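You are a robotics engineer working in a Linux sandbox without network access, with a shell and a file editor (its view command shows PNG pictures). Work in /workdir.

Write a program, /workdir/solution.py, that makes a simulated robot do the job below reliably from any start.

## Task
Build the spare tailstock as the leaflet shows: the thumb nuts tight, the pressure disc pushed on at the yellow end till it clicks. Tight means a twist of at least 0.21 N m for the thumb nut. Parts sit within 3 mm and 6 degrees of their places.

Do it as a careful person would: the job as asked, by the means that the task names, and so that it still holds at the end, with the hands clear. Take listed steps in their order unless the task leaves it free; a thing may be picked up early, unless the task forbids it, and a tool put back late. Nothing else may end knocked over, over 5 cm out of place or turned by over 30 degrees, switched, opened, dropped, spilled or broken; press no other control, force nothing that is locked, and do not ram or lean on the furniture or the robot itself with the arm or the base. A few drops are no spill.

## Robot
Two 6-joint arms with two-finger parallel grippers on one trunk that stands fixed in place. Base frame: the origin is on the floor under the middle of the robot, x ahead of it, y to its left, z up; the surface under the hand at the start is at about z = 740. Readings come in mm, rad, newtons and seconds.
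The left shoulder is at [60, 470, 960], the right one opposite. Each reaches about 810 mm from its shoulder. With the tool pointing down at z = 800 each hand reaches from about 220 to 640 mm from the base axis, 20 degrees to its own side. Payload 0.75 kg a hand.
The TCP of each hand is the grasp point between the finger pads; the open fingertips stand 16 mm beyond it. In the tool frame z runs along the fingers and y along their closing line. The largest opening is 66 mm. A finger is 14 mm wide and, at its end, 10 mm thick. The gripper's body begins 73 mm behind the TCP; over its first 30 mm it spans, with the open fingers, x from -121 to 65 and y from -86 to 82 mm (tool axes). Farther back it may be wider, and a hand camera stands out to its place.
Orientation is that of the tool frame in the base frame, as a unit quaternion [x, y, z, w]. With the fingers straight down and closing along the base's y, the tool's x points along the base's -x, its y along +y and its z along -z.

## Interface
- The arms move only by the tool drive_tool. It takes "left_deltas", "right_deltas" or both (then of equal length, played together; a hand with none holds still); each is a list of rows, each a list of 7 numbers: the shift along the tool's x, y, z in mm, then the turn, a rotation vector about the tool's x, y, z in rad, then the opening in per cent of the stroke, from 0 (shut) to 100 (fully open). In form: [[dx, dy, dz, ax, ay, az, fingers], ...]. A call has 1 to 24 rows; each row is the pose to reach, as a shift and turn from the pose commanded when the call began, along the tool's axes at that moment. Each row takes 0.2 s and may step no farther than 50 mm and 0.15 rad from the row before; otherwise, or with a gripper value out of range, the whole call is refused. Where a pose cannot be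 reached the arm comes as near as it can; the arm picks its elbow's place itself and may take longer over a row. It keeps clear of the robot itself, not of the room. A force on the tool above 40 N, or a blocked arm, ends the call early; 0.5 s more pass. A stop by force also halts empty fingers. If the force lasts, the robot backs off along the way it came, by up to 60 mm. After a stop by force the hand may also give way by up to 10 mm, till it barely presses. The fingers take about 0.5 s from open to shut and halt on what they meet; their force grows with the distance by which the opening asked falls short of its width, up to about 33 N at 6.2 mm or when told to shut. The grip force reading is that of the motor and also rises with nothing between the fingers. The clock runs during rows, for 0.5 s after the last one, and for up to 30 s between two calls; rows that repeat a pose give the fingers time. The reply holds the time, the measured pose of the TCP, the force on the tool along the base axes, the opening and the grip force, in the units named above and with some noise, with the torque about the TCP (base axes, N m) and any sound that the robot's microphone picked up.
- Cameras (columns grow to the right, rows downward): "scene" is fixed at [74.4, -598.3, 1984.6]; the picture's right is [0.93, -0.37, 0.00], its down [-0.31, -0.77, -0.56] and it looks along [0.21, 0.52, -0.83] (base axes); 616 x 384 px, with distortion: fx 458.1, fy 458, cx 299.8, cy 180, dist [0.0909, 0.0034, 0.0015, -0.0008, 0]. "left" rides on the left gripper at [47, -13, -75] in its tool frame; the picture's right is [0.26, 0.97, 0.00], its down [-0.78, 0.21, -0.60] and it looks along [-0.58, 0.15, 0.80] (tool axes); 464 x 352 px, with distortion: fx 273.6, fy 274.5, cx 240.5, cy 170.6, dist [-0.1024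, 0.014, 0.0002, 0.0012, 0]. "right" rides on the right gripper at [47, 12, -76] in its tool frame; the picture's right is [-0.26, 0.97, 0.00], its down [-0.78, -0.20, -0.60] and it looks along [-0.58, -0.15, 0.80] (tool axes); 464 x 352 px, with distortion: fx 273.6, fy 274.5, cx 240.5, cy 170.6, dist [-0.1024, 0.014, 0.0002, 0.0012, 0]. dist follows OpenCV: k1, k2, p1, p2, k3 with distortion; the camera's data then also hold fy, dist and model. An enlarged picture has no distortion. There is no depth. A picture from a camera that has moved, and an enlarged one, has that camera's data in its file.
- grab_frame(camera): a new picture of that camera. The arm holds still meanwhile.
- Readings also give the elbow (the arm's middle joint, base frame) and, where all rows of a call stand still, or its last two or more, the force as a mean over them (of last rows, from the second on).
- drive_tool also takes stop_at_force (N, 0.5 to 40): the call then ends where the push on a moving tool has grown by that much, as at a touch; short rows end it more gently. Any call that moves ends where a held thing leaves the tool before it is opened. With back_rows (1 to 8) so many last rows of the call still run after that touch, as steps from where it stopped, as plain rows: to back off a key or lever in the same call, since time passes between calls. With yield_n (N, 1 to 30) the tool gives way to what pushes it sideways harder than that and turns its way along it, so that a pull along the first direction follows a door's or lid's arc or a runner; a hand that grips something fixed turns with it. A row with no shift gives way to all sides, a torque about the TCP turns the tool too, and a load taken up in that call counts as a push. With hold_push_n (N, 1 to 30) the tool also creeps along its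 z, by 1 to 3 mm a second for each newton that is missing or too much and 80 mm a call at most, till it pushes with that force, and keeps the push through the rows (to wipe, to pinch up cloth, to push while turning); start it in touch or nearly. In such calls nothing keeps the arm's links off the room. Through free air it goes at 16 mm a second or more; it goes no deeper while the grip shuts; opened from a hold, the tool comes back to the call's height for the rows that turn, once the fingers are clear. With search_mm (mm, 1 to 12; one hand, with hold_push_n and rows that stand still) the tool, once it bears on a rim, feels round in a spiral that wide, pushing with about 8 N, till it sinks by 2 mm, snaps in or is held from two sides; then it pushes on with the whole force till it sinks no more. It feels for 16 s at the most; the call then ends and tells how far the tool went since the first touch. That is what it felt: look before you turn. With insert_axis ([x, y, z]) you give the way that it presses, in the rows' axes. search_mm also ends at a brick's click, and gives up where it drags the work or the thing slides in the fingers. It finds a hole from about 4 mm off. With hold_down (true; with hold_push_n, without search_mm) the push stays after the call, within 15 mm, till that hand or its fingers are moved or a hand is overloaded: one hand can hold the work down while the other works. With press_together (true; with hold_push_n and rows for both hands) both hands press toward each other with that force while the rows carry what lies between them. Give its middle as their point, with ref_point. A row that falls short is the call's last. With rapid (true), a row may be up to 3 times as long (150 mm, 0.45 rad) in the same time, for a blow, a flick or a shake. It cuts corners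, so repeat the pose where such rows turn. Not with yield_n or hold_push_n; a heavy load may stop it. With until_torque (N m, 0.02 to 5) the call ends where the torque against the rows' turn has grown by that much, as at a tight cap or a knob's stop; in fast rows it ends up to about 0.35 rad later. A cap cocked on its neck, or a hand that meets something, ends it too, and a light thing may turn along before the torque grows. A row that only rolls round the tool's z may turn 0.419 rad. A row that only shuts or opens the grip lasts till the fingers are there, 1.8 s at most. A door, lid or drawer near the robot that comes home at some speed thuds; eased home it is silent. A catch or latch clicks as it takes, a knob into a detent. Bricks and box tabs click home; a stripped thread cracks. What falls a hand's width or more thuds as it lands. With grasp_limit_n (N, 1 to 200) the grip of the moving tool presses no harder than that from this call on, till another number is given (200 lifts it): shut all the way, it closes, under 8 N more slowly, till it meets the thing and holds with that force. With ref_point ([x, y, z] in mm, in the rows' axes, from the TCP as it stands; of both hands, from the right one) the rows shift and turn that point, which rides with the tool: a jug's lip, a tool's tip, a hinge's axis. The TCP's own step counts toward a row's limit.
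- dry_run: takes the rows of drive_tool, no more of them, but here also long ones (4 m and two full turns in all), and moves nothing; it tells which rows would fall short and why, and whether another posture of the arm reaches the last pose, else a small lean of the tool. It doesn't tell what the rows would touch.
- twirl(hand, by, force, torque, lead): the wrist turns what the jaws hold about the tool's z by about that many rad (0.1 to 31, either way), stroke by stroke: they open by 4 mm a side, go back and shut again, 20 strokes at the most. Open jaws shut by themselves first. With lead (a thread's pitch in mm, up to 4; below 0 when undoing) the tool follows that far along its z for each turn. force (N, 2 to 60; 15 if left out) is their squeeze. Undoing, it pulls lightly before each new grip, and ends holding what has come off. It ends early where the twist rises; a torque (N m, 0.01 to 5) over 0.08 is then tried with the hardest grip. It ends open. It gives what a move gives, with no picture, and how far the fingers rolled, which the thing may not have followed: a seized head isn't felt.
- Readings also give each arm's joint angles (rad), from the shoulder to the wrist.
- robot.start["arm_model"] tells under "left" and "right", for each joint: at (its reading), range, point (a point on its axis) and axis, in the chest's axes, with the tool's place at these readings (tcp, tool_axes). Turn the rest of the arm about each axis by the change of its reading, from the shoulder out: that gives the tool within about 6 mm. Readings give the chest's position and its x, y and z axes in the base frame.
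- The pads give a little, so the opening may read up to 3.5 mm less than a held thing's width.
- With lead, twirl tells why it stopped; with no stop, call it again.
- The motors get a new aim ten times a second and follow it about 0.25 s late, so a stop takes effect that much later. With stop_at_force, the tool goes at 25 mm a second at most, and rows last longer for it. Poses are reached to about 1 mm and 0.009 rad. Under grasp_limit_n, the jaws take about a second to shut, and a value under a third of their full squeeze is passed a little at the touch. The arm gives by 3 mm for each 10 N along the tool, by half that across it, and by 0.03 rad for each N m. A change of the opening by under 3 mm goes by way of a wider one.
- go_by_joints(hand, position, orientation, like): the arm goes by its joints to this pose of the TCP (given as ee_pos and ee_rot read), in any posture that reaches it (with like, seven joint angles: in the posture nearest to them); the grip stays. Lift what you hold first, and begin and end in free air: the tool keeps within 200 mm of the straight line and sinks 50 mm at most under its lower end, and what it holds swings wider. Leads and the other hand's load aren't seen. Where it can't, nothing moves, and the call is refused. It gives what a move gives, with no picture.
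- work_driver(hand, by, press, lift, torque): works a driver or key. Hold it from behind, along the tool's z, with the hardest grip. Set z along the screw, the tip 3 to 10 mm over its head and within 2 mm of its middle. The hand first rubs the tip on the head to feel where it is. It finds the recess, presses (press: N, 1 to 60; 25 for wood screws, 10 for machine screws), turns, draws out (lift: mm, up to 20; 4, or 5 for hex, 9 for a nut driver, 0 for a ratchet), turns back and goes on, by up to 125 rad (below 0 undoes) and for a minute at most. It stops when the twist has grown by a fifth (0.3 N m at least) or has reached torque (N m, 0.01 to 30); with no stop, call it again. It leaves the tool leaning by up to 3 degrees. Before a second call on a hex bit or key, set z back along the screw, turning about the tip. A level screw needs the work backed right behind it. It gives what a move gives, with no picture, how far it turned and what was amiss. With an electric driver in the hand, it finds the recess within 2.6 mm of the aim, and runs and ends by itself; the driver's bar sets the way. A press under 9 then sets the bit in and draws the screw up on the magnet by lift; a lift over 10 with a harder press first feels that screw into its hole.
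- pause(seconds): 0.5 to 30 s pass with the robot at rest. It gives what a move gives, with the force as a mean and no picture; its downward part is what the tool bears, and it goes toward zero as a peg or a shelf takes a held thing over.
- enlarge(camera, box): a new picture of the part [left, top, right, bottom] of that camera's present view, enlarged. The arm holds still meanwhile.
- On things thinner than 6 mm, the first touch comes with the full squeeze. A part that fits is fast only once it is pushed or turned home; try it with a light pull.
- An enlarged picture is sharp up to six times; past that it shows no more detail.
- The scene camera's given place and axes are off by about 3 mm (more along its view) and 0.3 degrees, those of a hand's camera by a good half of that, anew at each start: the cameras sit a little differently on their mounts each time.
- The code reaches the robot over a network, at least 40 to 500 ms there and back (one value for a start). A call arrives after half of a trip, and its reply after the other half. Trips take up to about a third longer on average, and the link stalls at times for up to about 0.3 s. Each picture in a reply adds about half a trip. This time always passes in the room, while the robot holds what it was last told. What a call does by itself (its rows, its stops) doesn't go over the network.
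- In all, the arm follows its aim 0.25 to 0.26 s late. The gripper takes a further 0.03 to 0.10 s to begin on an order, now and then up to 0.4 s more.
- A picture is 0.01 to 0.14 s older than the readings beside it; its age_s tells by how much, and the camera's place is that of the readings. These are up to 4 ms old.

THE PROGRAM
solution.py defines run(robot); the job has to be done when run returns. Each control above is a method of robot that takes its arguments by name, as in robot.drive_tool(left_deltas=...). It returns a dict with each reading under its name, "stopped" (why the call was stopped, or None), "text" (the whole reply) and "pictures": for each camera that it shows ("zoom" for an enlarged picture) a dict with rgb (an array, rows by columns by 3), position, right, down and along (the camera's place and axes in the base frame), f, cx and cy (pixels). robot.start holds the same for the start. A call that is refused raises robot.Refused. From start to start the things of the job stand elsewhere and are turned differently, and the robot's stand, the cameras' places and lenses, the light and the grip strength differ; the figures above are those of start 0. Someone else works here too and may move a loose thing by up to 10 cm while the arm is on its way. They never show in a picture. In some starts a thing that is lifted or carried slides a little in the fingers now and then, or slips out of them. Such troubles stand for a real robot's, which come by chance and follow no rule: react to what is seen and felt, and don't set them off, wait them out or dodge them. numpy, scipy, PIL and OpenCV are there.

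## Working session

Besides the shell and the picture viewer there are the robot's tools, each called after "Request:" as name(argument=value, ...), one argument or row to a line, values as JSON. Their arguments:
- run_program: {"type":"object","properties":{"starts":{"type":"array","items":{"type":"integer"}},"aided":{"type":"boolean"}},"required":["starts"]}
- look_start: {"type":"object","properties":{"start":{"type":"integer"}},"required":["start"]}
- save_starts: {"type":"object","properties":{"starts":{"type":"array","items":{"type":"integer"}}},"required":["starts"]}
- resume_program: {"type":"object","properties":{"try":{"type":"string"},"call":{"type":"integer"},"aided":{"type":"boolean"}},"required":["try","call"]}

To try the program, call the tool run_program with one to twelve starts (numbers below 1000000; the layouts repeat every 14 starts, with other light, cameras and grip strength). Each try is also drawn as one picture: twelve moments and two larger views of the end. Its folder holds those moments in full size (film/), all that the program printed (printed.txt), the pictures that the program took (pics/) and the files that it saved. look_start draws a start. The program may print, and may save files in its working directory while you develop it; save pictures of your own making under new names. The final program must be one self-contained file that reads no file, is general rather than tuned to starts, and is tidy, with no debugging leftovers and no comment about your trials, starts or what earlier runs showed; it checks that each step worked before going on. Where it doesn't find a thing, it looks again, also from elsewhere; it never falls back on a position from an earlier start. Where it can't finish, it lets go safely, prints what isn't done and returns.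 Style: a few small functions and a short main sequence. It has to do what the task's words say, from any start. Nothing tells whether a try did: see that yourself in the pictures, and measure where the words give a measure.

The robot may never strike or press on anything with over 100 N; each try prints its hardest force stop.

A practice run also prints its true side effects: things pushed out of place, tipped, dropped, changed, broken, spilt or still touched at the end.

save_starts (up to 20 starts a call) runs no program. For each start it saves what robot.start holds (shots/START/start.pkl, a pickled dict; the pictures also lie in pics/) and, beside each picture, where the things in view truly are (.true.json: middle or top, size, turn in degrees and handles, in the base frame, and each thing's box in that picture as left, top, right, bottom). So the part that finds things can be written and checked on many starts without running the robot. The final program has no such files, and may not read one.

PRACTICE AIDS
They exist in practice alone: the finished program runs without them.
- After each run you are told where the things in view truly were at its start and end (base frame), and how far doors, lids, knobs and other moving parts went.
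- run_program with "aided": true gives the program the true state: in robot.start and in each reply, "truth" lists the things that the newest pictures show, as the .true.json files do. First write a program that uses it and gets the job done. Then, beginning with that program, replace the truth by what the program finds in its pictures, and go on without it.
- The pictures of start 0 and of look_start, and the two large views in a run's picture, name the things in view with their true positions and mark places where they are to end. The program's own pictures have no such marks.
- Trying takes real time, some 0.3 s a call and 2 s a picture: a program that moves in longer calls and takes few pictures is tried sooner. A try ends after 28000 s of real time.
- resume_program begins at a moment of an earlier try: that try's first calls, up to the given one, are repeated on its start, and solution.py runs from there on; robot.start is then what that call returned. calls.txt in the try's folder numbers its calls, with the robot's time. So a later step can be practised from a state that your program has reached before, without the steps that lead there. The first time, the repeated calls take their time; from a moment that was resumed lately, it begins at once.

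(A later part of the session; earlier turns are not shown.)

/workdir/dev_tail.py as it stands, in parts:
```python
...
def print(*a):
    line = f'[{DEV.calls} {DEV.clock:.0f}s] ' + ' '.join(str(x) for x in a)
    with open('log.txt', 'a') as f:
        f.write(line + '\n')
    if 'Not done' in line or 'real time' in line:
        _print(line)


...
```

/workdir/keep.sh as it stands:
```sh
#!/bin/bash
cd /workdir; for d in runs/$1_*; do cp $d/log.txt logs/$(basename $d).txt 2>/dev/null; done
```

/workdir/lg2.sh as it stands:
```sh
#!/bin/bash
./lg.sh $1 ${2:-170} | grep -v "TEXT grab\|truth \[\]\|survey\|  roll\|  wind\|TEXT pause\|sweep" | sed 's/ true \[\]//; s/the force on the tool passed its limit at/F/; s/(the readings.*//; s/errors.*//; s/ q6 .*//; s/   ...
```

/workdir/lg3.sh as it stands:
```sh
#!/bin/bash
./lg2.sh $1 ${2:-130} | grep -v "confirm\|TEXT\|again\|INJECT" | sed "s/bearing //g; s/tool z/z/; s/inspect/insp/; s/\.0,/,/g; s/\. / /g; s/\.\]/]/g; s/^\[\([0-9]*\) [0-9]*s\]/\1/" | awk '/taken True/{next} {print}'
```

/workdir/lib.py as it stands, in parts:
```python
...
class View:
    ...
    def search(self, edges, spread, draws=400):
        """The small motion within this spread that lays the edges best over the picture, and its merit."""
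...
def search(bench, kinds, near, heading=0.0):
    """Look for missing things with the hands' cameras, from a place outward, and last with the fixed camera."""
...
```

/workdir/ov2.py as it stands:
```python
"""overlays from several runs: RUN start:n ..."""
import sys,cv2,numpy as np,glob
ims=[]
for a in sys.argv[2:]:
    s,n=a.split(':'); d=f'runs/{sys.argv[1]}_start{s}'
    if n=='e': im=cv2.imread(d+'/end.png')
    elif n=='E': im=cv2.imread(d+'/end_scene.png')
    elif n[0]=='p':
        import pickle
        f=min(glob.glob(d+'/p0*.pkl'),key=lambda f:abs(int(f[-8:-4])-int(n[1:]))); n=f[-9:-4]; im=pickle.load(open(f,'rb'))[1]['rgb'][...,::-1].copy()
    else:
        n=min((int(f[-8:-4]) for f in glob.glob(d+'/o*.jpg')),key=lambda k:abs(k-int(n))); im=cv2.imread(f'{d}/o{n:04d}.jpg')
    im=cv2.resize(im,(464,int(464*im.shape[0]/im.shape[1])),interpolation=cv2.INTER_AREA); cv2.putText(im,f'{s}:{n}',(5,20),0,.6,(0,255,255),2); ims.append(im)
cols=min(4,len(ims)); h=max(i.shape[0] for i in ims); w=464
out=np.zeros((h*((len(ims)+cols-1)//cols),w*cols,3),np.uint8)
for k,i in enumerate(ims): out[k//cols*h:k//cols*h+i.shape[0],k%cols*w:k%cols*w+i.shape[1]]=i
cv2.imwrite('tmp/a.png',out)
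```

Request:
run_program(
  starts=[316,320,321,331,333,400,401,402,403,404,405,406],
)

```text
start 316: the program ran to its end; ended at 1865 s after 919 calls; force stops 0; side effects: none; picture: runs/035_start316/film.png
truly, at the start (base frame, mm): 
truly, at the end (base frame, mm): bearing half middle [391.0, 99.0, 782.0], turned -90.0 degrees; bearing half middle [391.0, 200.0, 803.0], turned 90.0 degrees; bearing block middle [391.0, 199.0, 777.0], turned -90.0 degrees; bearing cap middle [391.0, 99.0, 817.0], turned 90.0 degrees; bearing half middle [391.0, 200.0, 782.0], turned 90.0 degrees; bearing half middle [391.0, 99.0, 803.0], turned -90.0 degrees; bearing block middle [391.0, 99.0, 777.0], turned 90.0 degrees; bearing cap middle [391.0, 199.0, 817.0], turned -90.0 degrees; steel spindle middle [391.0, 135.0, 792.0], turned 180.0 degrees; thumb nut middle [345.0, 100.0, 825.0], turned -56.0 degrees; thumb nut middle [435.0, 100.0, 825.0], turned -51.0 degrees; thumb nut middle [345.0, 200.0, 825.0], turned 98.0 degrees; thumb nut middle [435.0, 200.0, 825.0], turned -142.0 degrees; pressure disc middle [390.0, 41.0, 792.0], turned 180.0 degrees
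[918 1864s] real time 2493

start 320: the program ran to its end; ended at 3303 s after 1281 calls; force stops 0; side effects: none; picture: runs/035_start320/film.png
truly, at the start (base frame, mm): 
truly, at the end (base frame, mm): bearing half middle [440.0, 199.0, 782.0], turned -89.0 degrees; bearing half middle [441.0, 99.0, 803.0], turned 90.0 degrees; bearing block middle [441.0, 99.0, 777.0], turned -90.0 degrees; bearing cap middle [441.0, 99.0, 817.0], turned -90.0 degrees; bearing half middle [441.0, 99.0, 782.0], turned -90.0 degrees; bearing half middle [440.0, 199.0, 803.0], turned -90.0 degrees; bearing block middle [440.0, 199.0, 777.0], turned 90.0 degrees; bearing cap middle [441.0, 199.0, 817.0], turned 90.0 degrees; steel spindle middle [441.0, 132.0, 792.0], turned -179.0 degrees; thumb nut middle [485.0, 200.0, 825.0], turned -111.0 degrees; thumb nut middle [299.0, -81.0, 755.0], turned -80.0 degrees; thumb nut middle [485.0, 100.0, 825.0], turned -168.0 degrees; thumb nut middle [395.0, 200.0, 825.0], turned 74.0 degrees; pressure disc middle [609.0, 34.0, 777.0], turned -177.0 degrees
[1279 3295s] Stopped: found no part for it that can be picked up. Not done: a thumb nut, the pressure disc
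[1280 3295s] real time 4305

start 321: the program ran to its end; ended at 1436 s after 737 calls; force stops 0; side effects: none; picture: runs/035_start321/film.png
truly, at the start (base frame, mm): 
truly, at the end (base frame, mm): bearing half middle [390.0, 101.0, 782.0], turned -90.0 degrees; bearing half middle [390.0, 1.0, 803.0], turned -90.0 degrees; bearing block middle [390.0, 1.0, 777.0], turned -90.0 degrees; bearing cap middle [390.0, 99.0, 817.0], turned 90.0 degrees; bearing half middle [390.0, 0.0, 782.0], turned 90.0 degrees; bearing half middle [390.0, 100.0, 803.0], turned -90.0 degrees; bearing block middle [390.0, 100.0, 777.0], turned 90.0 degrees; bearing cap middle [390.0, 1.0, 817.0], turned 90.0 degrees; steel spindle middle [390.0, 35.0, 792.0], turned 180.0 degrees; thumb nut middle [435.0, 0.0, 825.0], turned 16.0 degrees; thumb nut middle [345.0, 100.0, 825.0], turned -174.0 degrees; thumb nut middle [435.0, 100.0, 825.0], turned -132.0 degrees; thumb nut middle [345.0, 0.0, 825.0], turned -6.0 degrees; pressure disc middle [390.0, -59.0, 792.0], turned 180.0 degrees
[736 1436s] real time 2065

start 331: the program ran to its end; ended at 1810 s after 774 calls; force stops 0; side effects: none; picture: runs/035_start331/film.png
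truly, at the start (base frame, mm): 
truly, at the end (base frame, mm): bearing half middle [441.0, -49.0, 782.0], turned 90.0 degrees; bearing half middle [441.0, 51.0, 803.0], turned 90.0 degrees; bearing block middle [441.0, -49.0, 777.0], turned -90.0 degrees; bearing cap middle [441.0, 51.0, 817.0], turned 90.0 degrees; bearing half middle [441.0, 51.0, 782.0], turned -90.0 degrees; bearing half middle [441.0, -49.0, 803.0], turned -90.0 degrees; bearing block middle [441.0, 51.0, 777.0], turned 90.0 degrees; bearing cap middle [441.0, -49.0, 817.0], turned -90.0 degrees; steel spindle middle [441.0, -14.0, 792.0], turned -180.0 degrees; thumb nut middle [395.0, -50.0, 825.0], turned -3.0 degrees; thumb nut middle [485.0, -50.0, 825.0], turned -74.0 degrees; thumb nut middle [485.0, 50.0, 825.0], turned 141.0 degrees; thumb nut middle [395.0, 50.0, 825.0], turned 30.0 degrees; pressure disc middle [442.0, -107.0, 792.0], turned -180.0 degrees
[773 1809s] real time 2347

start 333: the program ran to its end; ended at 1612 s after 834 calls; force stops 0; side effects: none; picture: runs/035_start333/film.png
truly, at the start (base frame, mm): 
truly, at the end (base frame, mm): bearing half middle [440.0, 50.0, 782.0], turned -90.0 degrees; bearing half middle [440.0, 50.0, 803.0], turned 90.0 degrees; bearing block middle [440.0, 50.0, 777.0], turned -90.0 degrees; bearing cap middle [441.0, 149.0, 817.0], turned 90.0 degrees; bearing half middle [440.0, 150.0, 782.0], turned 90.0 degrees; bearing half middle [440.0, 150.0, 803.0], turned -90.0 degrees; bearing block middle [440.0, 149.0, 777.0], turned -90.0 degrees; bearing cap middle [440.0, 49.0, 817.0], turned 90.0 degrees; steel spindle middle [440.0, 85.0, 792.0], turned -180.0 degrees; thumb nut middle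 [395.0, 150.0, 825.0], turned 94.0 degrees; thumb nut middle [395.0, 50.0, 825.0], turned 158.0 degrees; thumb nut middle [485.0, 150.0, 825.0], turned 84.0 degrees; thumb nut middle [485.0, 50.0, 825.0], turned 35.0 degrees; pressure disc middle [440.0, -9.0, 792.0], turned -180.0 degrees
[833 1611s] real time 2262

start 400: the program ran to its end; ended at 1670 s after 834 calls; force stops 0; side effects: none; picture: runs/035_start400/film.png
truly, at the start (base frame, mm): 
truly, at the end (base frame, mm): bearing half middle [390.0, 99.0, 782.0], turned -91.0 degrees; bearing half middle [390.0, 99.0, 803.0], turned -90.0 degrees; bearing block middle [390.0, 99.0, 777.0], turned 90.0 degrees; bearing cap middle [390.0, 99.0, 817.0], turned 90.0 degrees; bearing half middle [390.0, 200.0, 782.0], turned 90.0 degrees; bearing half middle [390.0, 200.0, 803.0], turned -90.0 degrees; bearing block middle [390.0, 199.0, 777.0], turned 90.0 degrees; bearing cap middle [391.0, 199.0, 817.0], turned 90.0 degrees; steel spindle middle [390.0, 135.0, 792.0], turned 180.0 degrees; thumb nut middle [435.0, 200.0, 825.0], turned -51.0 degrees; thumb nut middle [345.0, 100.0, 825.0], turned -129.0 degrees; thumb nut middle [435.0, 100.0, 825.0], turned 98.0 degrees; thumb nut middle [345.0, 200.0, 825.0], turned 49.0 degrees; pressure disc middle [389.0, 41.0, 792.0], turned 179.0 degrees
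[833 1670s] real time 2194

start 401: the program ran to its end; ended at 3219 s after 1281 calls; force stops 8, the hardest at 44 N; side effects: none; picture: runs/035_start401/film.png
truly, at the start (base frame, mm): 
truly, at the end (base frame, mm): bearing half middle [440.0, 50.0, 782.0], turned -90.0 degrees; bearing half middle [440.0, 50.0, 803.0], turned 90.0 degrees; bearing block middle [441.0, -49.0, 777.0], turned -90.0 degrees; bearing cap middle [441.0, 49.0, 817.0], turned -90.0 degrees; bearing half middle [441.0, -50.0, 782.0], turned 90.0 degrees; bearing half middle [440.0, -49.0, 803.0], turned -90.0 degrees; bearing block middle [440.0, 50.0, 777.0], turned 90.0 degrees; bearing cap middle [440.0, -49.0, 817.0], turned -90.0 degrees; steel spindle middle [440.0, -16.0, 792.0], turned -180.0 degrees; thumb nut middle [485.0, -50.0, 825.0], turned -133.0 degrees; thumb nut middle [395.0, 50.0, 825.0], turned -161.0 degrees; thumb nut middle [485.0, 50.0, 825.0], turned -14.0 degrees; thumb nut middle [711.0, 80.0, 753.0], turned -20.0 degrees; pressure disc middle [637.0, -65.0, 777.0], turned -166.0 degrees
[1279 3208s] Stopped: found no part for it that can be picked up. Not done: a thumb nut, the pressure disc
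[1280 3208s] real time 4085

start 402: the program ran to its end; ended at 1598 s after 752 calls; force stops 1, the hardest at 40 N; side effects: none; picture: runs/035_start402/film.png
truly, at the start (base frame, mm): bearing half middle [566.0, 260.0, 750.0], turned -171.0 degrees; bearing half middle [443.0, -283.0, 750.0], turned -89.0 degrees; bearing block middle [342.0, 213.0, 761.0], turned 85.0 degrees; bearing cap middle [378.0, -131.0, 759.0], turned -83.0 degrees; bearing half middle [313.0, 147.0, 750.0], turned 112.0 degrees; bearing half middle [538.0, -355.0, 750.0], turned -86.0 degrees; bearing block middle [300.0, 388.0, 761.0], turned -89.0 degrees; bearing cap middle [554.0, -261.0, 759.0], turned 180.0 degrees; steel spindle middle [534.0, 31.0, 773.0], turned -178.0 degrees; thumb nut middle [275.0, -136.0, 753.0], turned -69.0 degrees; thumb nut middle [232.0, -244.0, 753.0], turned 79.0 degrees; thumb nut middle [342.0, -317.0, 753.0], turned -72.0 degrees; thumb nut middle [501.0, -425.0, 753.0], turned 54.0 degrees; pressure disc middle [538.0, -130.0, 777.0], turned -176.0 degrees; nut board middle [285.0, -280.0, 748.0], turned -90.0 degrees; spindle rest middle [534.0, -13.0, 755.0], turned -88.0 degrees
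truly, at the end (base frame, mm): bearing half middle [391.0, 51.0, 782.0], turned -90.0 degrees; bearing half middle [391.0, -50.0, 803.0], turned -90.0 degrees; bearing block middle [391.0, -50.0, 777.0], turned -90.0 degrees; bearing cap middle [391.0, 51.0, 817.0], turned -90.0 degrees; bearing half middle [391.0, -51.0, 782.0], turned -90.0 degrees; bearing half middle [391.0, 51.0, 803.0], turned 90.0 degrees; bearing block middle [391.0, 51.0, 777.0], turned -90.0 degrees; bearing cap middle [391.0, -49.0, 817.0], turned -90.0 degrees; steel spindle middle [391.0, -14.0, 792.0], turned -180.0 degrees; thumb nut middle [345.0, -50.0, 825.0], turned 76.0 degrees; thumb nut middle [435.0, 50.0, 825.0], turned -6.0 degrees; thumb nut middle [345.0, 50.0, 825.0], turned -49.0 degrees; thumb nut middle [435.0, -50.0, 825.0], turned -147.0 degrees; pressure disc middle [392.0, -107.0, 792.0], turned -180.0 degrees; nut board middle [285.0, -280.0, 748.0], turned -90.0 degrees
[751 1597s] real time 2196

start 403: the program ran to its end; ended at 2380 s after 1023 calls; force stops 6, the hardest at 40 N; side effects: none; picture: runs/035_start403/film.png
truly, at the start (base frame, mm): 
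truly, at the end (base frame, mm): 
[1019 2371s] Stopped: it does not go into its place. Not done: an upper shell, an upper shell, a cap, a cap, a thumb nut, a thumb nut, a thumb nut, a thumb nut, the pressure disc
[1022 2379s] real time 3007

start 404: the program ran to its end; ended at 1675 s after 834 calls; force stops 0; side effects: none; picture: runs/035_start404/film.png
truly, at the start (base frame, mm): 
truly, at the end (base frame, mm): bearing half middle [441.0, 200.0, 782.0], turned -91.0 degrees; bearing half middle [441.0, 200.0, 803.0], turned 90.0 degrees; bearing block middle [441.0, 99.0, 777.0], turned -90.0 degrees; bearing cap middle [440.0, 99.0, 817.0], turned -90.0 degrees; bearing half middle [440.0, 99.0, 782.0], turned -90.0 degrees; bearing half middle [440.0, 99.0, 803.0], turned -90.0 degrees; bearing block middle [441.0, 199.0, 777.0], turned 90.0 degrees; bearing cap middle [441.0, 199.0, 817.0], turned -90.0 degrees; steel spindle middle [440.0, 135.0, 792.0], turned 179.0 degrees; thumb nut middle [485.0, 200.0, 825.0], turned 115.0 degrees; thumb nut middle [395.0, 200.0, 825.0], turned -42.0 degrees; thumb nut middle [395.0, 100.0, 825.0], turned -145.0 degrees; thumb nut middle [485.0, 100.0, 825.0], turned 56.0 degrees; pressure disc middle [439.0, 41.0, 792.0], turned 179.0 degrees
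[833 1674s] real time 2219

start 405: the program ran to its end; ended at 1649 s after 772 calls; force stops 0; side effects: none; picture: runs/035_start405/film.png
truly, at the start (base frame, mm): 
truly, at the end (base frame, mm): bearing half middle [390.0, 100.0, 782.0], turned -90.0 degrees; bearing half middle [389.0, 1.0, 803.0], turned -90.0 degrees; bearing block middle [389.0, 0.0, 777.0], turned -90.0 degrees; bearing cap middle [391.0, 100.0, 817.0], turned 90.0 degrees; bearing half middle [390.0, 0.0, 782.0], turned 90.0 degrees; bearing half middle [390.0, 100.0, 803.0], turned 90.0 degrees; bearing block middle [391.0, 100.0, 777.0], turned 90.0 degrees; bearing cap middle [389.0, 1.0, 817.0], turned 90.0 degrees; steel spindle middle [390.0, 35.0, 792.0], turned 180.0 degrees; thumb nut middle [435.0, 100.0, 825.0], turned -152.0 degrees; thumb nut middle [345.0, 0.0, 825.0], turned -24.0 degrees; thumb nut middle [345.0, 100.0, 825.0], turned 37.0 degrees; thumb nut middle [435.0, 0.0, 825.0], turned 12.0 degrees; pressure disc middle [390.0, -59.0, 792.0], turned 180.0 degrees
[771 1648s] real time 2213

start 406: the program ran to its end; ended at 2778 s after 1081 calls; force stops 0; side effects: none; picture: runs/035_start406/film.png
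truly, at the start (base frame, mm): 
truly, at the end (base frame, mm): bearing half middle [440.0, 99.0, 782.0], turned 90.0 degrees; bearing half middle [441.0, 200.0, 803.0], turned 90.0 degrees; bearing block middle [440.0, 99.0, 777.0], turned -90.0 degrees; bearing cap middle [441.0, 99.0, 817.0], turned 90.0 degrees; bearing half middle [441.0, 200.0, 782.0], turned -90.0 degrees; bearing half middle [440.0, 99.0, 803.0], turned 90.0 degrees; bearing block middle [441.0, 199.0, 777.0], turned -90.0 degrees; bearing cap middle [441.0, 199.0, 817.0], turned 90.0 degrees; steel spindle middle [440.0, 135.0, 792.0], turned 180.0 degrees; thumb nut middle [485.0, 100.0, 825.0], turned -178.0 degrees; thumb nut middle [485.0, 200.0, 825.0], turned -92.0 degrees; thumb nut middle [395.0, 100.0, 825.0], turned 24.0 degrees; thumb nut middle [395.0, 200.0, 825.0], turned -1.0 degrees; pressure disc middle [439.0, 41.0, 792.0], turned 179.0 degrees
[1080 2778s] real time 3767
```

```bash
cd /workdir && ./keep.sh 035; cat > st.sh <<'EOF'
#!/bin/bash
for d in runs/$1_*; do f=$d/log.txt; echo "${d##*start}: $(grep -c SLIPPED $f) slips, $(grep -c 'taken False' $f) nograsp, $(grep -c 'mounted False' $f) nomount, $(grep -c 'SEATED.*False' $f) unseated, $(grep -c 'STOPPED.*limit' $f) force, $(grep -c '\] search' $f) searches, $(grep -c 'thud' $f) thuds, $(grep -c NUDGE $f) nudges"; done
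EOF
chmod +x st.sh; ./st.sh 035; ./lg3.sh 035_start403 150 | head -90
```

```text
316: 0 slips, 0 nograsp, 0 nomount, 0 unseated, 0 force, 2 searches, 0 thuds, 0 nudges
320: 4 slips, 0 nograsp, 0 nomount, 1 unseated, 0 force, 12 searches, 0 thuds, 0 nudges
321: 0 slips, 0 nograsp, 0 nomount, 0 unseated, 0 force, 0 searches, 0 thuds, 0 nudges
331: 0 slips, 0 nograsp, 0 nomount, 0 unseated, 0 force, 0 searches, 0 thuds, 0 nudges
333: 0 slips, 0 nograsp, 0 nomount, 0 unseated, 0 force, 0 searches, 0 thuds, 0 nudges
400: 0 slips, 0 nograsp, 0 nomount, 0 unseated, 0 force, 0 searches, 0 thuds, 0 nudges
401: 0 slips, 0 nograsp, 1 nomount, 1 unseated, 8 force, 8 searches, 0 thuds, 0 nudges
402: 1 slips, 0 nograsp, 0 nomount, 0 unseated, 1 force, 1 searches, 0 thuds, 0 nudges
403: 0 slips, 2 nograsp, 16 nomount, 0 unseated, 6 force, 0 searches, 0 thuds, 0 nudges
404: 0 slips, 0 nograsp, 0 nomount, 0 unseated, 0 force, 0 searches, 0 thuds, 0 nudges
405: 0 slips, 0 nograsp, 0 nomount, 0 unseated, 0 force, 0 searches, 0 thuds, 0 nudges
406: 4 slips, 1 nograsp, 0 nomount, 0 unseated, 0 force, 4 searches, 0 thuds, 0 nudges
28 ===== 0 a block real 141 
30 insp block left [306 231 761] -> [(([300.7, 232.8, 761 ]), 1.0)]
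30 take block left at [301 233 761] z [ 0.02 0.08 -1 ] cost 2.2 legs 1 w 28 relay None
47 mounted True [ 0.75 0.14 0.35 -0.22 0 -0.16] tool [ 0.9 0.32 20.72]
50 SEATED leave True [ 0.77 -0.14 0.25 -0.09 -0.17 -0.11] tool [ 0.49 -1.09 69.37]
50 ===== 1 a block real 208 
54 insp block left [496 419 761] -> [(([490.5, 420.3, 761 ]), 1.0)]
54 take block left at [490 420 761] z [-0 0 -1] cost 2.1 legs 1 w 28 relay None
71 mounted True [ 0.79 -0.97 0.33 -0.33 0.04 0.06] tool [-0.78 -1.02 19.73]
74 SEATED leave True [ 0.18 -0.89 0.11 -0.02 -0.09 -0.07] tool [ 0.1 -1.36 63.89]
74 ===== 2 a lower shell real 268 
76 insp shell left [485 269 750] -> [(([484.2, 271.4, 750.4]), 1.0)]
76 take shell left at [484 271 750] z [ 0.07 -0.06 -1 ] cost 2.0 legs 1 w 37.2 relay None
104 mounted True [ 1.01 -1.02 1.77 0.23 0.67 0.13] tool [-0.57 -1.2 20.08]
107 SEATED leave True [ 0.75 -1.4 1.27 0.2 0.48 0.05] tool [-5.81 -4.7 64.42]
107 ===== 3 a lower shell real 371 
110 insp shell left [632 399 750] -> [(([629.7, 400 , 750.4]), 1.0)]
110 take shell left at [630 400 750] z [ 0.07 -0.25 -0.97] cost 3.7 legs 1 w 37.2 relay None
125 mounted True [ 0.2 -1.34 1.62 -0.17 0.05 0.01] tool [ 2.72 -1.21 19.78]
128 SEATED leave True [ 0.38 -1.28 1.33 -0.02 0.14 -0.07] tool [ 9.05 -2.71 65.53]
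128 ===== 4 the spindle real 432 
130 insp spindle left [599 194 773] -> [(([598.8, 193.1, 773.1]), -0.0)]
130 take spindle left at [599 193 773] z [ 0.47 -0.23 -0.85] cost 3.9 legs 1 w 20 relay None
132 taken False width 31.1 of 20
135 insp spindle left [599 194 774] -> [(([597 , 194.4, 774.2]), -0.0)]
135 take spindle left at [597 194 774] z [ 0.48 -0.17 -0.86] cost 3.5 legs 1 w 20 relay None
137 taken False width 30.9 of 20
139 insp spindle left [598 195 773] -> [(([599 , 193.5, 773.4]), 0.0)]
139 take spindle left at [599 193 773] z [ 0.56 -0.1 -0.82] cost 6.9 legs 1 w 20 relay None
154 mounted True [ 0.59 -2.29 -0.63 -0.1 -0.13 0.2 ] tool [0.56 8.25 7.75]
157 SEATED leave True [ 0.61 -2.27 -0.93 0.59 -0.27 0.33] tool [ 0.46 8.87 50.68]
157 ===== 5 an upper shell real 535 
162 insp shell right [ 409 -281 750] -> [(([ 408 , -283 , 750.4]), -1.0)]
162 take shell right at [ 408 -283 750] z [ 0.03 -0.42 -0.91] cost 4.9 legs 1 w 34.3 relay None
204 mounted False [ 1.3 2.95 27.08 0.32 0.09 0.31] tool [ 1.42 -1.08 27.4 ]
213 insp shell right [ 409 -283 750] -> [(([ 409 , -282.7, 750.4]), -1.0)]
213 take shell right at [ 409 -283 750] z [ 0.03 -0.42 -0.91] cost 4.9 legs 1 w 34.3 relay None
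250 STOPPED drive_tool stopped in row 16 (right hand): F 40 N 
266 mounted False [ 2.52 2.02 25.38 -0.32 0.05 0.08] tool [ 2.66 -2.33 26.3 ]
275 insp shell right [ 409 -281 750] -> [(([ 408.3, -281.4, 750.4]), -1.0)]
275 take shell right at [ 408 -281 750] z [ 0.03 -0.42 -0.91] cost 5.1 legs 1 w 34.3 relay None
317 mounted False [ 0.92 -0.24 26 -0.13 -0.29 0.14] tool [ 1.01 -4.48 26.15]
326 insp shell right [ 407 -282 750] -> [(([ 407.7, -281.6, 750.4]), -1.0)]
326 take shell right at [ 408 -282 750] z [ 0.03 -0.42 -0.91] cost 5.2 legs 1 w 34.3 relay None
369 mounted False [ 3.68 0.5 26.35 0.03 -0.26 0.18] tool [ 3.79 -3.44 27.45]
378 insp shell right [ 408 -281 750] -> [(([ 408.6, -280.1, 750.4]), -1.0)]
378 take shell right at [ 409 -280 750] z [ 0.03 -0.42 -0.91] cost 5.3 legs 1 w 34.3 relay None
409 STOPPED drive_tool stopped in row 16 (right hand): F 40 N 
428 mounted False [ 0.81 1.1 25.72 0.35 -0.14 -0.55] tool [ 0.85 -2.4 25.11]
437 insp shell right [ 410 -279 750] -> [(([ 409.6, -278.7, 750.4]), -1.0)]
437 take shell right at [ 410 -279 750] z [ 0.04 -0.42 -0.91] cost 5.4 legs 1 w 34.3 relay None
479 mounted False [ 2.79 0.32 23.74 0.04 -0.35 0.08] tool [ 2.9 -4.99 24.6 ]
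488 insp shell right [ 411 -277 750] -> [(([ 411 , -276.7, 750.4]), -1.0)]
488 take shell right at [ 411 -277 750] z [ 0.03 -0.42 -0.91] cost 5.4 legs 1 w 34.3 relay None
532 STOPPED drive_tool stopped in row 16 (right hand): F 40 N 
534 mounted False [ 6.66 4.91 42.59 1.62 -1.89 -0.2 ] tool [ 6.67 1.84 43.19]
545 insp shell right [ 412 -276 750] -> [(([ 411.5, -275.5, 750.4]), -1.0)]
545 take shell right at [ 412 -276 750] z [ 0.03 -0.42 -0.91] cost 5.4 legs 1 w 34.3 relay None
574 STOPPED drive_tool stopped in row 17 (right hand): F 40 N 
590 mounted False [-1.33 -2.36 19.89 0.24 -0.28 -0.53] tool [-1.3 -6.2 20.11]
599 insp shell right [ 413 -275 750] -> [(([ 413 , -274.2, 750.4]), -1.0)]
599 take shell right at [ 413 -274 750] z [ 0.03 -0.42 -0.91] cost 5.5 legs 1 w 34.3 relay None
643 mounted False [ 1.44 1.17 29.15 0.05 0.11 -0.29] tool [ 1.48 -1.89 28.7 ]
652 insp shell right [ 412 -273 750] -> [(([ 413 , -272.7, 750.4]), -1.0)]
652 take shell right at [ 413 -273 750] z [ 0.03 -0.42 -0.91] cost 5.5 legs 1 w 34.3 relay None
695 mounted False [ 3.54 3.52 24.46 0.51 -0.45 -0.27] tool [ 3.59 -1.32 24.24]
704 insp shell right [ 413 -271 750] -> [(([ 412.4, -271 , 750.4]), -1.0)]
704 take shell right at [ 412 -271 750] z [ 0.03 -0.42 -0.91] cost 5.5 legs 1 w 34.3 relay None
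751 mounted False [ 2.43 3.06 26.89 -0.13 -0.4 -0.08] tool [ 2.48 -0.29 27.03]
760 insp shell right [ 412 -271 750] -> [(([ 411.8, -270.9, 750.4]), -1.0)]
760 take shell right at [ 412 -271 750] z [ 0.04 -0.42 -0.91] cost 5.5 legs 1 w 34.3 relay None
800 mounted False [ 2.58 1.21 23.32 0.05 -0.02 -0.02] tool [ 2.59 -2.41 24.36]
809 insp shell right [ 411 -270 750] -> [(([ 411.8, -270.1, 750.4]), -1.0)]
809 take shell right at [ 412 -270 750] z [ 0.03 -0.42 -0.91] cost 5.5 legs 1 w 34.3 relay None
850 mounted False [ 1.59 0.96 22.04 0.24 -0.45 -0.38] tool [ 1.63 -2.75 22.75]
859 insp shell right [ 413 -269 750] -> [(([ 413.6, -269.3, 750.4]), -1.0)]
859 take shell right at [ 414 -269 750] z [ 0.04 -0.42 -0.91] cost 5.5 legs 1 w 34.3 relay None
879 STOPPED drive_tool stopped in row 16 (right hand): F 40 N 
893 STOPPED drive_tool stopped in row 15 (right hand): F 40 N 
910 mounted False [ 1.46 1.17 24.86 -0.33 0.17 -0.11] tool [ 1.5 -0.79 24.11]
919 insp shell right [ 414 -268 750] -> [(([ 414.6, -267.8, 750.4]), -1.0)]
919 take shell right at [ 415 -268 750] z [ 0.04 -0.42 -0.91] cost 5.6 legs 1 w 34.3 relay None
958 mounted False [ 5.34 4.73 25.05 0.32 -0.36 0.07] tool [ 5.41 2.01 25.46]
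967 insp shell right [ 415 -268 750] -> [(([ 415.3, -267.8, 750.4]), -1.0)]
967 take shell right at [ 415 -268 750] z [ 0.04 -0.42 -0.91] cost 5.6 legs 1 w 34.3 relay None
1012 mounted False [ 0.18 -1.74 27.06 0.44 -0.4 -0.09] tool [ 0.19 -5.44 27.14]
1019 Stopped: it does not go into its place Not done: an upper shell, an upper shell, a cap, a cap, a thumb nut, a thumb nut, a thumb nut, a 
1022 real time 3007
```

```bash
cd /workdir && awk '/^\[139 /{p=1} /^\[206 /{p=0} p' runs/035_start403/log.txt | cut -c1-230 | sed 's/ dq .*F \[/ F [/' | grep -v "fit disc\|fit nut board\|fit spindle rest" | tail -72; export OMP_NUM_THREADS=1; python3 ov2.py 035 403:154 403:157 403:p157 403:171 403:p173 403:p184 403:e 403:E
```

```text
[157 358s]     fit shell 0.62/78 moved [-0.27  0.03  0.06] 0.1
[157 358s]     fit shell 0.44/72 moved [0. 0. 0.] 0.0
[157 358s]     fit spindle 0.59/140 moved [ 0.01  0.04 -0.39] 0.7
[157 358s]     fit spindle 0.59/139 moved [-0.17  0.46 -2.01] 2.8
[157 358s]     fit spindle 0.62/136 moved [ 0.15  0.31 -1.62] 3.8
[157 358s]   SEATED leave True [ 0.61 -2.27 -0.93  0.59 -0.27  0.33] tool [ 0.46  8.87 50.68] q6 -2.35 w 28.6 F [6.1, -5.9, 0.5] [0.21, 0.29, 0.02]
[157 358s] ===== 5 an upper shell real 535 errors [ 0.3 -0.2 -0.2 -0.3  2.2  0.5] [ 0.2 -0.3  0.   0.5  0.8 -1.2]
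[159 368s]       move l 24 by [-167.2  589.9   76.5] miss [-2.6 -0.8 -0.3] F [1.8, 0.2, 0.4] R 339
[161 375s]       move r 26 by [ 211.6  463.8 -102.8] miss [ 1.9  3.4 -0. ] F [7.3, 6.3, -0.6] R 443
[162 375s]     fit shell 0.76/114 moved [-0.09 -0.11 -0.03] 0.0
[162 375s]     fit cap 0.81/58 moved [ 0.62 -3.68  0.18] 0.2
[162 375s]     fit nut 0.76/55 moved [-1.23 -1.59 -0.07] 0.3
[162 375s] inspect shell right [ 409. -281.  750.] -> [(array([ 408. , -283. ,  750.4]), -1.0)]
[162 375s] take shell right at [ 408. -283.  750.] tool z [ 0.03 -0.42 -0.91] cost 4.9 legs 1 w 34.3 relay None
[163 378s]       move r 2 by [ -3.4  -2.  -33.3] miss [-1.9 -0.5  1.1] F [-7.2, -5.5, -0.1] R 441
[164 378s]     fit shell 0.67/388 moved [-0.45 -0.64 -0.18] 0.0
[164 378s]     fit shell 0.67/393 moved [-0.47 -0.64 -0.13] 0.1
[164 378s]     fit shell 0.67/389 moved [-0.48 -0.65 -0.13] 0.1
[165 381s]       move r 3 by [  1.5  -2.3 -11. ] miss [2.3 0.6 0.7] F [1.3, 1.6, -0.7] R 440
[166 383s]       move r 4 by [-2.3 -0.6 -0.7] miss [-0.4 -2.5 -0.7] F [4.0, 2.8, -2.8] R 440
[167 385s]       move r 4 by [0.4 2.5 0.7] miss [-1.2  0.7 -0.5] F [4.2, 4.0, -1.1] R 440
[168 387s]       move r 3 by [  1.4  -3.7 -13.1] miss [0.7 0.5 0.1] F [-0.8, -0.7, -1.1] R 438
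[169 388s]   taken True width 34.5 of 34.3
[170 390s]       move r 4 by [-0. -0. 30.] miss [ 1.4  1.7 -0.8] F [2.8, 3.5, -3.3] R 439
[172 399s]       move r 31 by [ 26.6 324.5  73.2] miss [ 0.4 -2.1 -4.9] F [13.9, 15.0, -1.4] R 580
[173 399s]     fit plate 0.82/82 moved [-0.77  0.77  0.28] 0.1
[173 399s]     fit block 0.80/36 moved [-0.48 -0.38  0.45] 0.2
[173 399s]     fit shell* 0.71/152 moved [-0.09 -0.43  0.43] 0.1
[174 402s]       move r 3 by [ -1.8   2.8 -15.8] miss [-2.2  2.   1.5] F [3.5, 4.3, -2.5] R 576
[175 402s]     fit plate 0.84/78 moved [-0.24 -0.46 -1.05] 0.2
[175 402s]     fit block 0.74/36 moved [-0.21  0.18 -0.01] 0.0
[175 402s]     fit shell* 0.72/149 moved [-0.02 -0.03  0.21] 0.1
[176 405s]       move r 3 by [  1.8  -2.  -12.7] miss [ 1.3 -0.3  1.4] F [7.0, 8.9, -1.6] R 575
[177 407s]       move r 4 by [-1.3  0.3 -1.4] miss [ 0.2  0.4 -0.7] F [4.4, 5.1, -3.6] R 576
[178 408s]       move r 3 by [-0.3 -0.3 -9.3] miss [ 0.6 -0.1  0.4] F [5.7, 4.3, -1.5] R 575
[179 410s]       move r 3 by [ -0.6   0.1 -10.4] miss [1.4 1.  5.5] F [0.0, 0.4, 0.5] R 574
[179 410s]   sweep 3.5 short [1.4 1.  5.5]
[180 416s]       move r 21 by [-4.9 -1.  -5.5] miss [3.8 1.2 5.5] F [11.6, 12.2, -3.2] R 572
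[181 417s]       move r 2 by [-0.3 -1.2 -5.5] miss [0.9 0.5 5.8] F [-4.5, -4.9, -0.8] R 574
[181 417s]   sweep 5 short [0.9 0.6 5.8]
[182 423s]       move r 21 by [-5.9 -0.5 -5.8] miss [4.  1.4 5.9] F [13.9, 14.2, 0.3] R 571
[183 424s]       move r 2 by [ 1.  -1.4 -5.9] miss [0.8 2.1 5.3] F [14.4, 17.2, -0.9] R 574
[184 426s]       move r 4 by [-0.1  0.  20.6] miss [-0.4 -0.1  0.1] F [2.8, 3.3, -1.6] R 577
[185 428s]       move r 2 by [-0.4 -2.  10. ] miss [ 0.8  0.9 -0.6] F [2.7, 4.3, -4.1] R 577
[186 428s]     fit plate 0.82/80 moved [ 0.26 -0.29  0.24] 0.1
[186 428s]     fit block 0.65/40 moved [-0.29  1.08 -0.48] 0.3
[186 428s]     fit shell* 0.75/155 moved [0.01 0.   0.09] 0.1
[187 431s]       move r 4 by [ -1.2   0.3 -15.7] miss [ 0.  -0.4  0.5] F [-4.6, -5.8, -3.1] R 577
[188 433s]       move r 3 by [ -0.    0.4 -10.5] miss [-0.4  0.3 -3. ] F [0.6, 0.7, -5.2] R 576
[189 434s]       move r 2 by [ 0.4 -0.4 -7. ] miss [0.7 1.7 5.6] F [10.3, 11.3, 0.6] R 575
[189 434s]   sweep 3.5 short [0.7 1.8 5.6]
[190 440s]       move r 21 by [-4.2 -1.7 -5.6] miss [3.6 0.4 5.3] F [11.7, 12.2, 0.6] R 573
[191 441s]       move r 2 by [-0.1 -0.4 -5.3] miss [0.6 2.5 5.7] F [10.6, 12.1, 3.7] R 575
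[191 441s]   sweep 5 short [0.5 2.5 5.7]
[192 447s]       move r 21 by [-5.6 -2.4 -5.7] miss [3.2 0.8 7.3] F [11.9, 13.0, -0.3] R 572
[193 448s]       move r 2 by [ 1.8 -0.8 -7.3] miss [0.2 0.8 6. ] F [-1.4, -2.5, -1.0] R 575
[194 450s]       move r 4 by [-0.   0.  19.9] miss [0.7 0.9 3.5] F [9.8, 10.1, -1.8] R 577
[195 452s]       move r 3 by [-0.9 -1.8 12.5] miss [-0.5 -1.8 -3.5] F [16.0, 16.6, -1.8] R 579
[196 452s]     fit plate 0.83/84 moved [ 0.13 -0.39  0.37] 0.1
[196 452s]     fit block 0.75/46 moved [-0.33  0.69 -0.52] 0.1
[196 452s]     fit shell* 0.74/152 moved [-0.    0.02  0.02] 0.4
[197 455s]       move r 4 by [  0.2   2.3 -18.7] miss [-0.8  0.4  2.7] F [-0.4, 1.2, -3.4] R 576
[198 457s]       move r 4 by [  0.8  -0.4 -12.7] miss [-0.5  0.5  1. ] F [-2.1, -2.2, -2.6] R 575
[199 459s]       move r 3 by [  0.5  -0.6 -11. ] miss [1.1 1.6 6.1] F [2.5, 0.2, -0.6] R 575
[199 459s]   sweep 3.5 short [1.1 1.6 6.1]
[200 464s]       move r 21 by [-4.6 -1.5 -6.1] miss [4.1 0.6 6. ] F [-7.2, -9.6, -1.8] R 572
[201 466s]       move r 2 by [-0.6 -0.6 -6. ] miss [2.6 1.5 8.4] F [-13.8, -16.2, -1.1] R 575
[201 466s]   sweep 5 short [2.5 1.6 8.4]
[202 471s]       move r 21 by [-7.6 -1.5 -8.4] miss [4.9 0.1 6.2] F [-0.2, -2.2, -3.5] R 571
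[203 473s]       move r 2 by [ 0.2 -0.1 -6.2] miss [0.1 1.9 5.6] F [4.9, 5.1, -1.5] R 575
[204 475s]       move r 4 by [-0.   0.  20.3] miss [0.6 1.3 2.1] F [10.8, 12.6, -2.8] R 578
[204 475s]   mounted False [ 1.3   2.95 27.08  0.32  0.09  0.31] tool [ 1.42 -1.08 27.4 ] q6 2.33 w 34.5 F [10.8, 12.6, -2.8] [-0.18, 0.21, 0.1]
```

View /workdir/tmp/a.png

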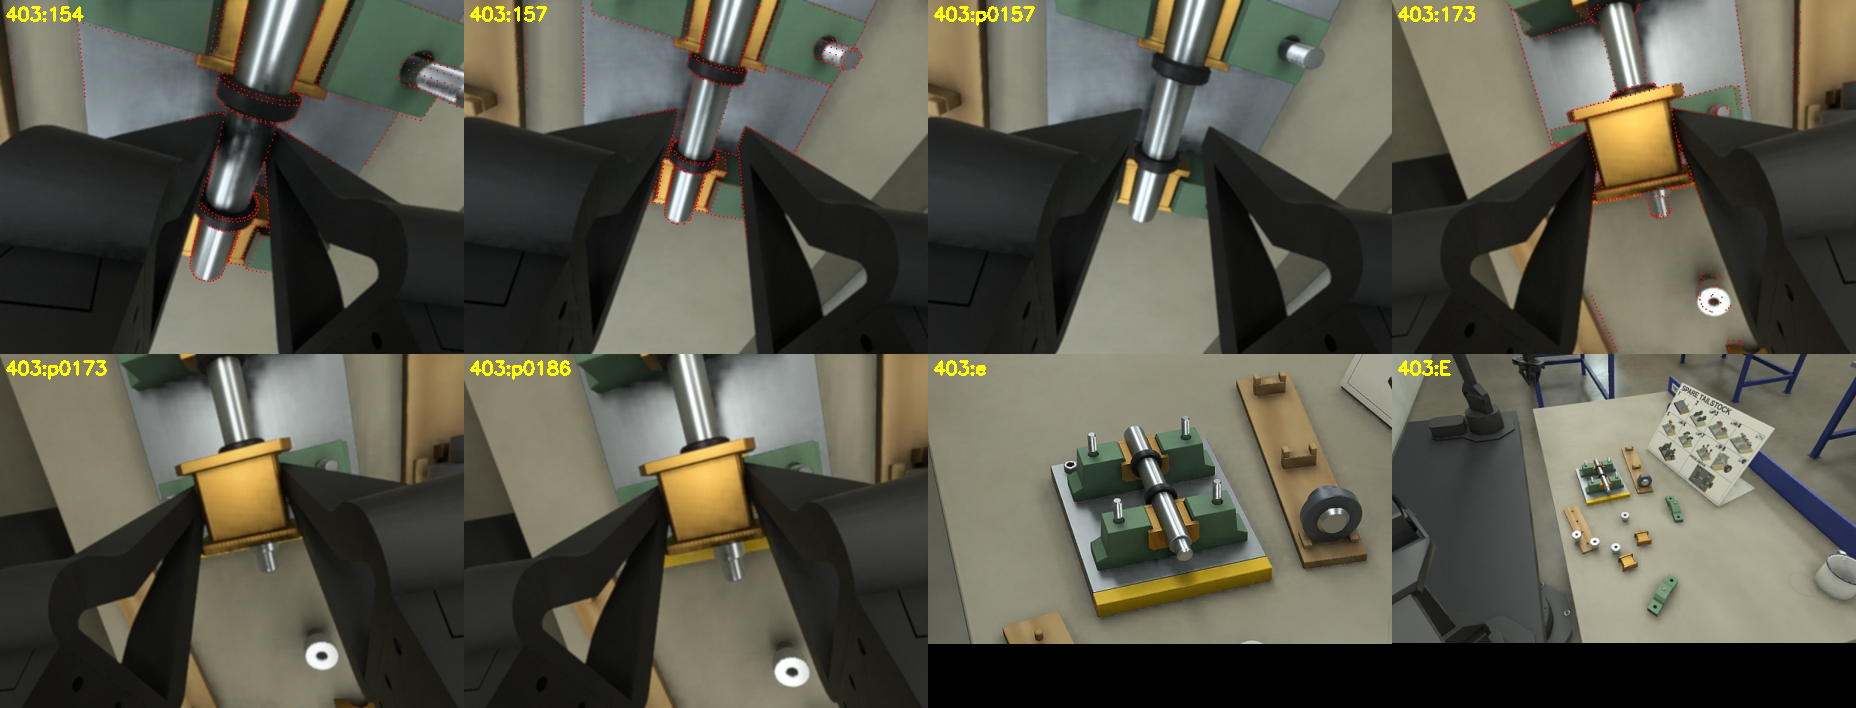

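```bash
cd /workdir && cat > t44.py <<'EOF'
import re,glob,sys,collections
import numpy as np
rows=collections.defaultdict(list)
for f in sorted(sum([glob.glob(f'logs/{r}_start*.txt') for r in sys.argv[1:]],[])):
    seat=None; sw=[]; arm=None; R=0
    for l in open(f):
        m=re.search(r'===== (\d+) (.*) real',l)
        if m: seat=m.group(2); sw=[]; n=0
        m=re.search(r'move (.) \d+ by.* R (\d+)',l)
        if m: R=int(m.group(2)); arm=m.group(1)
        m=re.search(r'sweep (\S+) short \[(.*)\]',l)
        if m: sw.append((float(m.group(1)),*map(float,m.group(2).split())))
        m=re.search(r'mounted (\w+) \[(.*?)\]',l)
        if m:
            n+=1
            if n<3: rows[seat].append((f[5:-4].replace('_start',':'),m.group(1),arm,R,sw,[float(x) for x in m.group(2).split()]))
            sw=[]
for seat,rs in rows.items():
    c=collections.Counter(min(len(r[4]),7) for r in rs)
    print(seat,len(rs),'failed',sum(r[1]=='False' for r in rs),'sweeps',sorted(c.items()))
for seat in ('an upper shell','a lower shell','a cap'):
  print(seat)
  for r in rows[seat]:
    if len(r[4])>=2: print('  ',*r[:4],' '.join('%.0f(%.1f,%.1f)'%(s[0],s[2],s[3]) for s in r[4][:7]),'end y %.1f z %.1f'%(r[5][1],r[5][2]))
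EOF
python3 t44.py 029 030 031 034 035
```

```text
a block 58 failed 1 sweeps [(0, 55), (1, 2), (4, 1)]
a lower shell 56 failed 0 sweeps [(0, 48), (1, 7), (2, 1)]
the spindle 28 failed 0 sweeps [(0, 28)]
an upper shell 58 failed 5 sweeps [(0, 22), (1, 17), (2, 9), (3, 4), (5, 1), (6, 4), (7, 1)]
a cap 54 failed 0 sweeps [(0, 31), (1, 19), (2, 2), (3, 1), (4, 1)]
a thumb nut 102 failed 0 sweeps [(0, 94), (1, 5), (2, 1), (3, 1), (5, 1)]
the pressure disc 20 failed 0 sweeps [(0, 14), (1, 6)]
an upper shell
   031:221 False r 579 4(0.7,4.3) 5(0.3,5.0) 4(0.1,3.9) 5(0.9,5.1) 4(0.8,4.8) 5(1.4,4.0) end y 0.8 z 24.8
   031:221 False r 577 4(-0.2,4.6) 5(0.3,6.7) 4(1.1,4.8) 5(0.9,5.4) 4(0.2,3.5) 5(0.1,4.7) end y 0.1 z 24.5
   034:313 True l 415 4(-1.3,5.7) 5(-1.7,5.7) end y -1.3 z 0.3
   034:316 False l 472 4(-2.7,6.5) 5(-1.6,5.0) 4(-1.4,5.9) 5(-1.6,5.6) 4(-1.3,5.6) 5(-0.0,5.6) end y -1.1 z 26.5
   034:316 True l 476 4(-0.8,6.2) 5(-1.5,6.6) end y -0.0 z 2.0
   034:317 True r 562 4(-0.5,3.9) 5(-0.3,5.0) end y -0.0 z 2.1
   034:318 True r 558 4(0.7,6.7) 5(1.8,6.8) 4(0.1,5.2) end y 0.4 z 2.4
   034:319 True r 576 4(0.6,4.9) 5(0.8,4.4) 4(0.8,4.0) 5(2.0,5.9) 4(0.5,6.1) end y 0.1 z 3.1
   035:321 True r 568 4(1.3,7.5) 5(0.1,4.0) 4(1.2,6.8) end y -0.0 z 2.3
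   035:331 True r 574 4(2.0,6.8) 5(0.8,4.5) 4(0.7,5.5) end y 0.6 z 2.2
   035:333 True r 575 4(-0.1,5.5) 5(0.6,4.8) end y 0.2 z 3.2
   035:400 True l 396 4(-1.0,5.2) 5(-1.6,5.1) end y -0.9 z 1.5
   035:401 True r 566 4(-0.3,6.4) 5(-1.1,4.8) 4(0.6,4.4) end y 1.1 z 0.6
   035:401 True r 574 4(-0.4,4.7) 5(1.0,4.9) end y 0.8 z 1.1
   035:402 True r 566 4(0.5,6.6) 5(1.1,5.9) end y -1.2 z -1.0
   035:403 False r 578 4(1.0,5.5) 5(0.6,5.8) 4(1.8,5.6) 5(2.5,5.7) 4(1.6,6.1) 5(1.6,8.4) end y 3.0 z 27.1
   035:403 False r 580 4(1.1,4.8) 5(1.8,5.4) 4(0.3,4.7) 5(0.2,6.2) 4(0.9,7.9) 5(1.2,7.6) 4(1.3,7.7) end y 2.0 z 25.4
   035:405 True r 558 4(0.8,6.0) 5(1.7,6.7) end y -0.2 z 0.1
   035:406 True l 468 4(-0.5,6.1) 5(-0.6,6.1) end y -1.5 z 0.1
a lower shell
   035:316 True l 420 4(-0.7,15.6) 5(-0.8,12.0) end y -1.1 z 0.8
a cap
   034:317 True r 556 4(1.6,5.7) 5(0.5,5.7) 4(0.8,5.8) end y 0.6 z 0.5
   034:318 True r 575 4(0.4,6.1) 4(0.6,7.4) end y 0.3 z 1.9
   035:316 True l 438 4(0.1,7.0) 5(-0.4,7.8) 4(-0.2,7.7) 5(0.4,7.8) end y -1.0 z 3.7
   035:401 True l 565 4(-1.5,15.1) 5(-1.1,14.7) end y -0.5 z 1.4
```

```bash
cd /workdir && ./lg3.sh 035_start401 170 | awk '/===== 12/{p=1} p' | head -40; echo; ./lg3.sh 035_start320 170 | grep -A3 SLIPPED | head -24; ./lg3.sh 035_start320 170 | awk '/===== 12/{p=1} p' | head -40
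```

```text
986 ===== 12 a thumb nut real 2859 
1032 search [439 -3 781] [('nut', None)]
1086 search [439 -3 781] [('nut', None)]
1113 search [439 -3 781] [('nut', (([238., 445., 752]), 0.3))]
1115 insp nut left [238 445 752] -> []
1154 search [238 445 752] [('nut', None)]
1194 search [238 445 752] [('nut', None)]
1239 search [238 445 752] [('nut', None)]
1279 search [238 445 752] [('nut', None)]
1279 Stopped: found no part for it that can be picked up Not done: a thumb nut, the pressure disc
1280 real time 4085

36 SLIPPED block from [435 344 762] at [438 343 796] w 0.2 rows 6
44 search [438 343 740] [('block', (([436., 345., 761]), 1.0))]
47 insp block left [436 345 761] -> [(([436.1, 344.4, 761 ]), 1.0)]
47 take block left at [436 344 761] z [-0 -0 -1] cost 2.1 legs 1 w 28 relay None
--
260 SLIPPED cap from [456 -40 772] at [457 -39 804] w 0.0 rows 6
268 search [457 -39 740] [('cap', (([460., -39., 759]), 1.0))]
271 insp cap right [460 -39 759] -> [(([458.4, -39.1, 758.8]), 1.0)]
271 take cap right at [458 -39 759] z [ 0.16 0.07 -0.98] cost 4.5 legs 2 w 28 relay [320 0 740]
--
296 SLIPPED cap from [321 3 775] at [321 2 810] w 0.0 rows 6
304 search [321 2 740] [('cap', (([320., -1., 759]), 1.0))]
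307 insp cap left [320 -1 759] -> [(([320.5, -1.1, 758.7]), 1.0)]
307 take cap left at [320 -1 759] z [ 0 -0 -1] cost 2.4 legs 1 w 28 relay None
--
512 SLIPPED nut from [278 -94 802] at [322 -48 864] w 0.1 rows 21
572 search [322 -48 740] [('nut', (([289., -90., 754]), 0.0))]
576 insp nut right [ 427 -290 754] -> [(([ 425.7, -289 , 753.5]), 1.0)]
576 take nut right at [ 426 -289 753] z [ 0.08 0.04 -1 ] cost 5.4 legs 2 w 27.2 relay [410 -20 740]
854 ===== 12 a thumb nut real 2621 
856 insp nut left [289 -90 754] -> []
907 search [289 -90 754] [('nut', None)]
964 search [289 -90 754] [('nut', None)]
1021 search [289 -90 754] [('nut', None)]
1071 search [289 -90 754] [('nut', (([294., -87., 754]), -0.0))]
1074 insp nut right [294 -87 754] -> []
1122 search [294 -87 754] [('nut', None)]
1175 search [294 -87 754] [('nut', None)]
1230 search [294 -87 754] [('nut', None)]
1279 search [294 -87 754] [('nut', None)]
1279 Stopped: found no part for it that can be picked up Not done: a thumb nut, the pressure disc
1280 real time 4305
```

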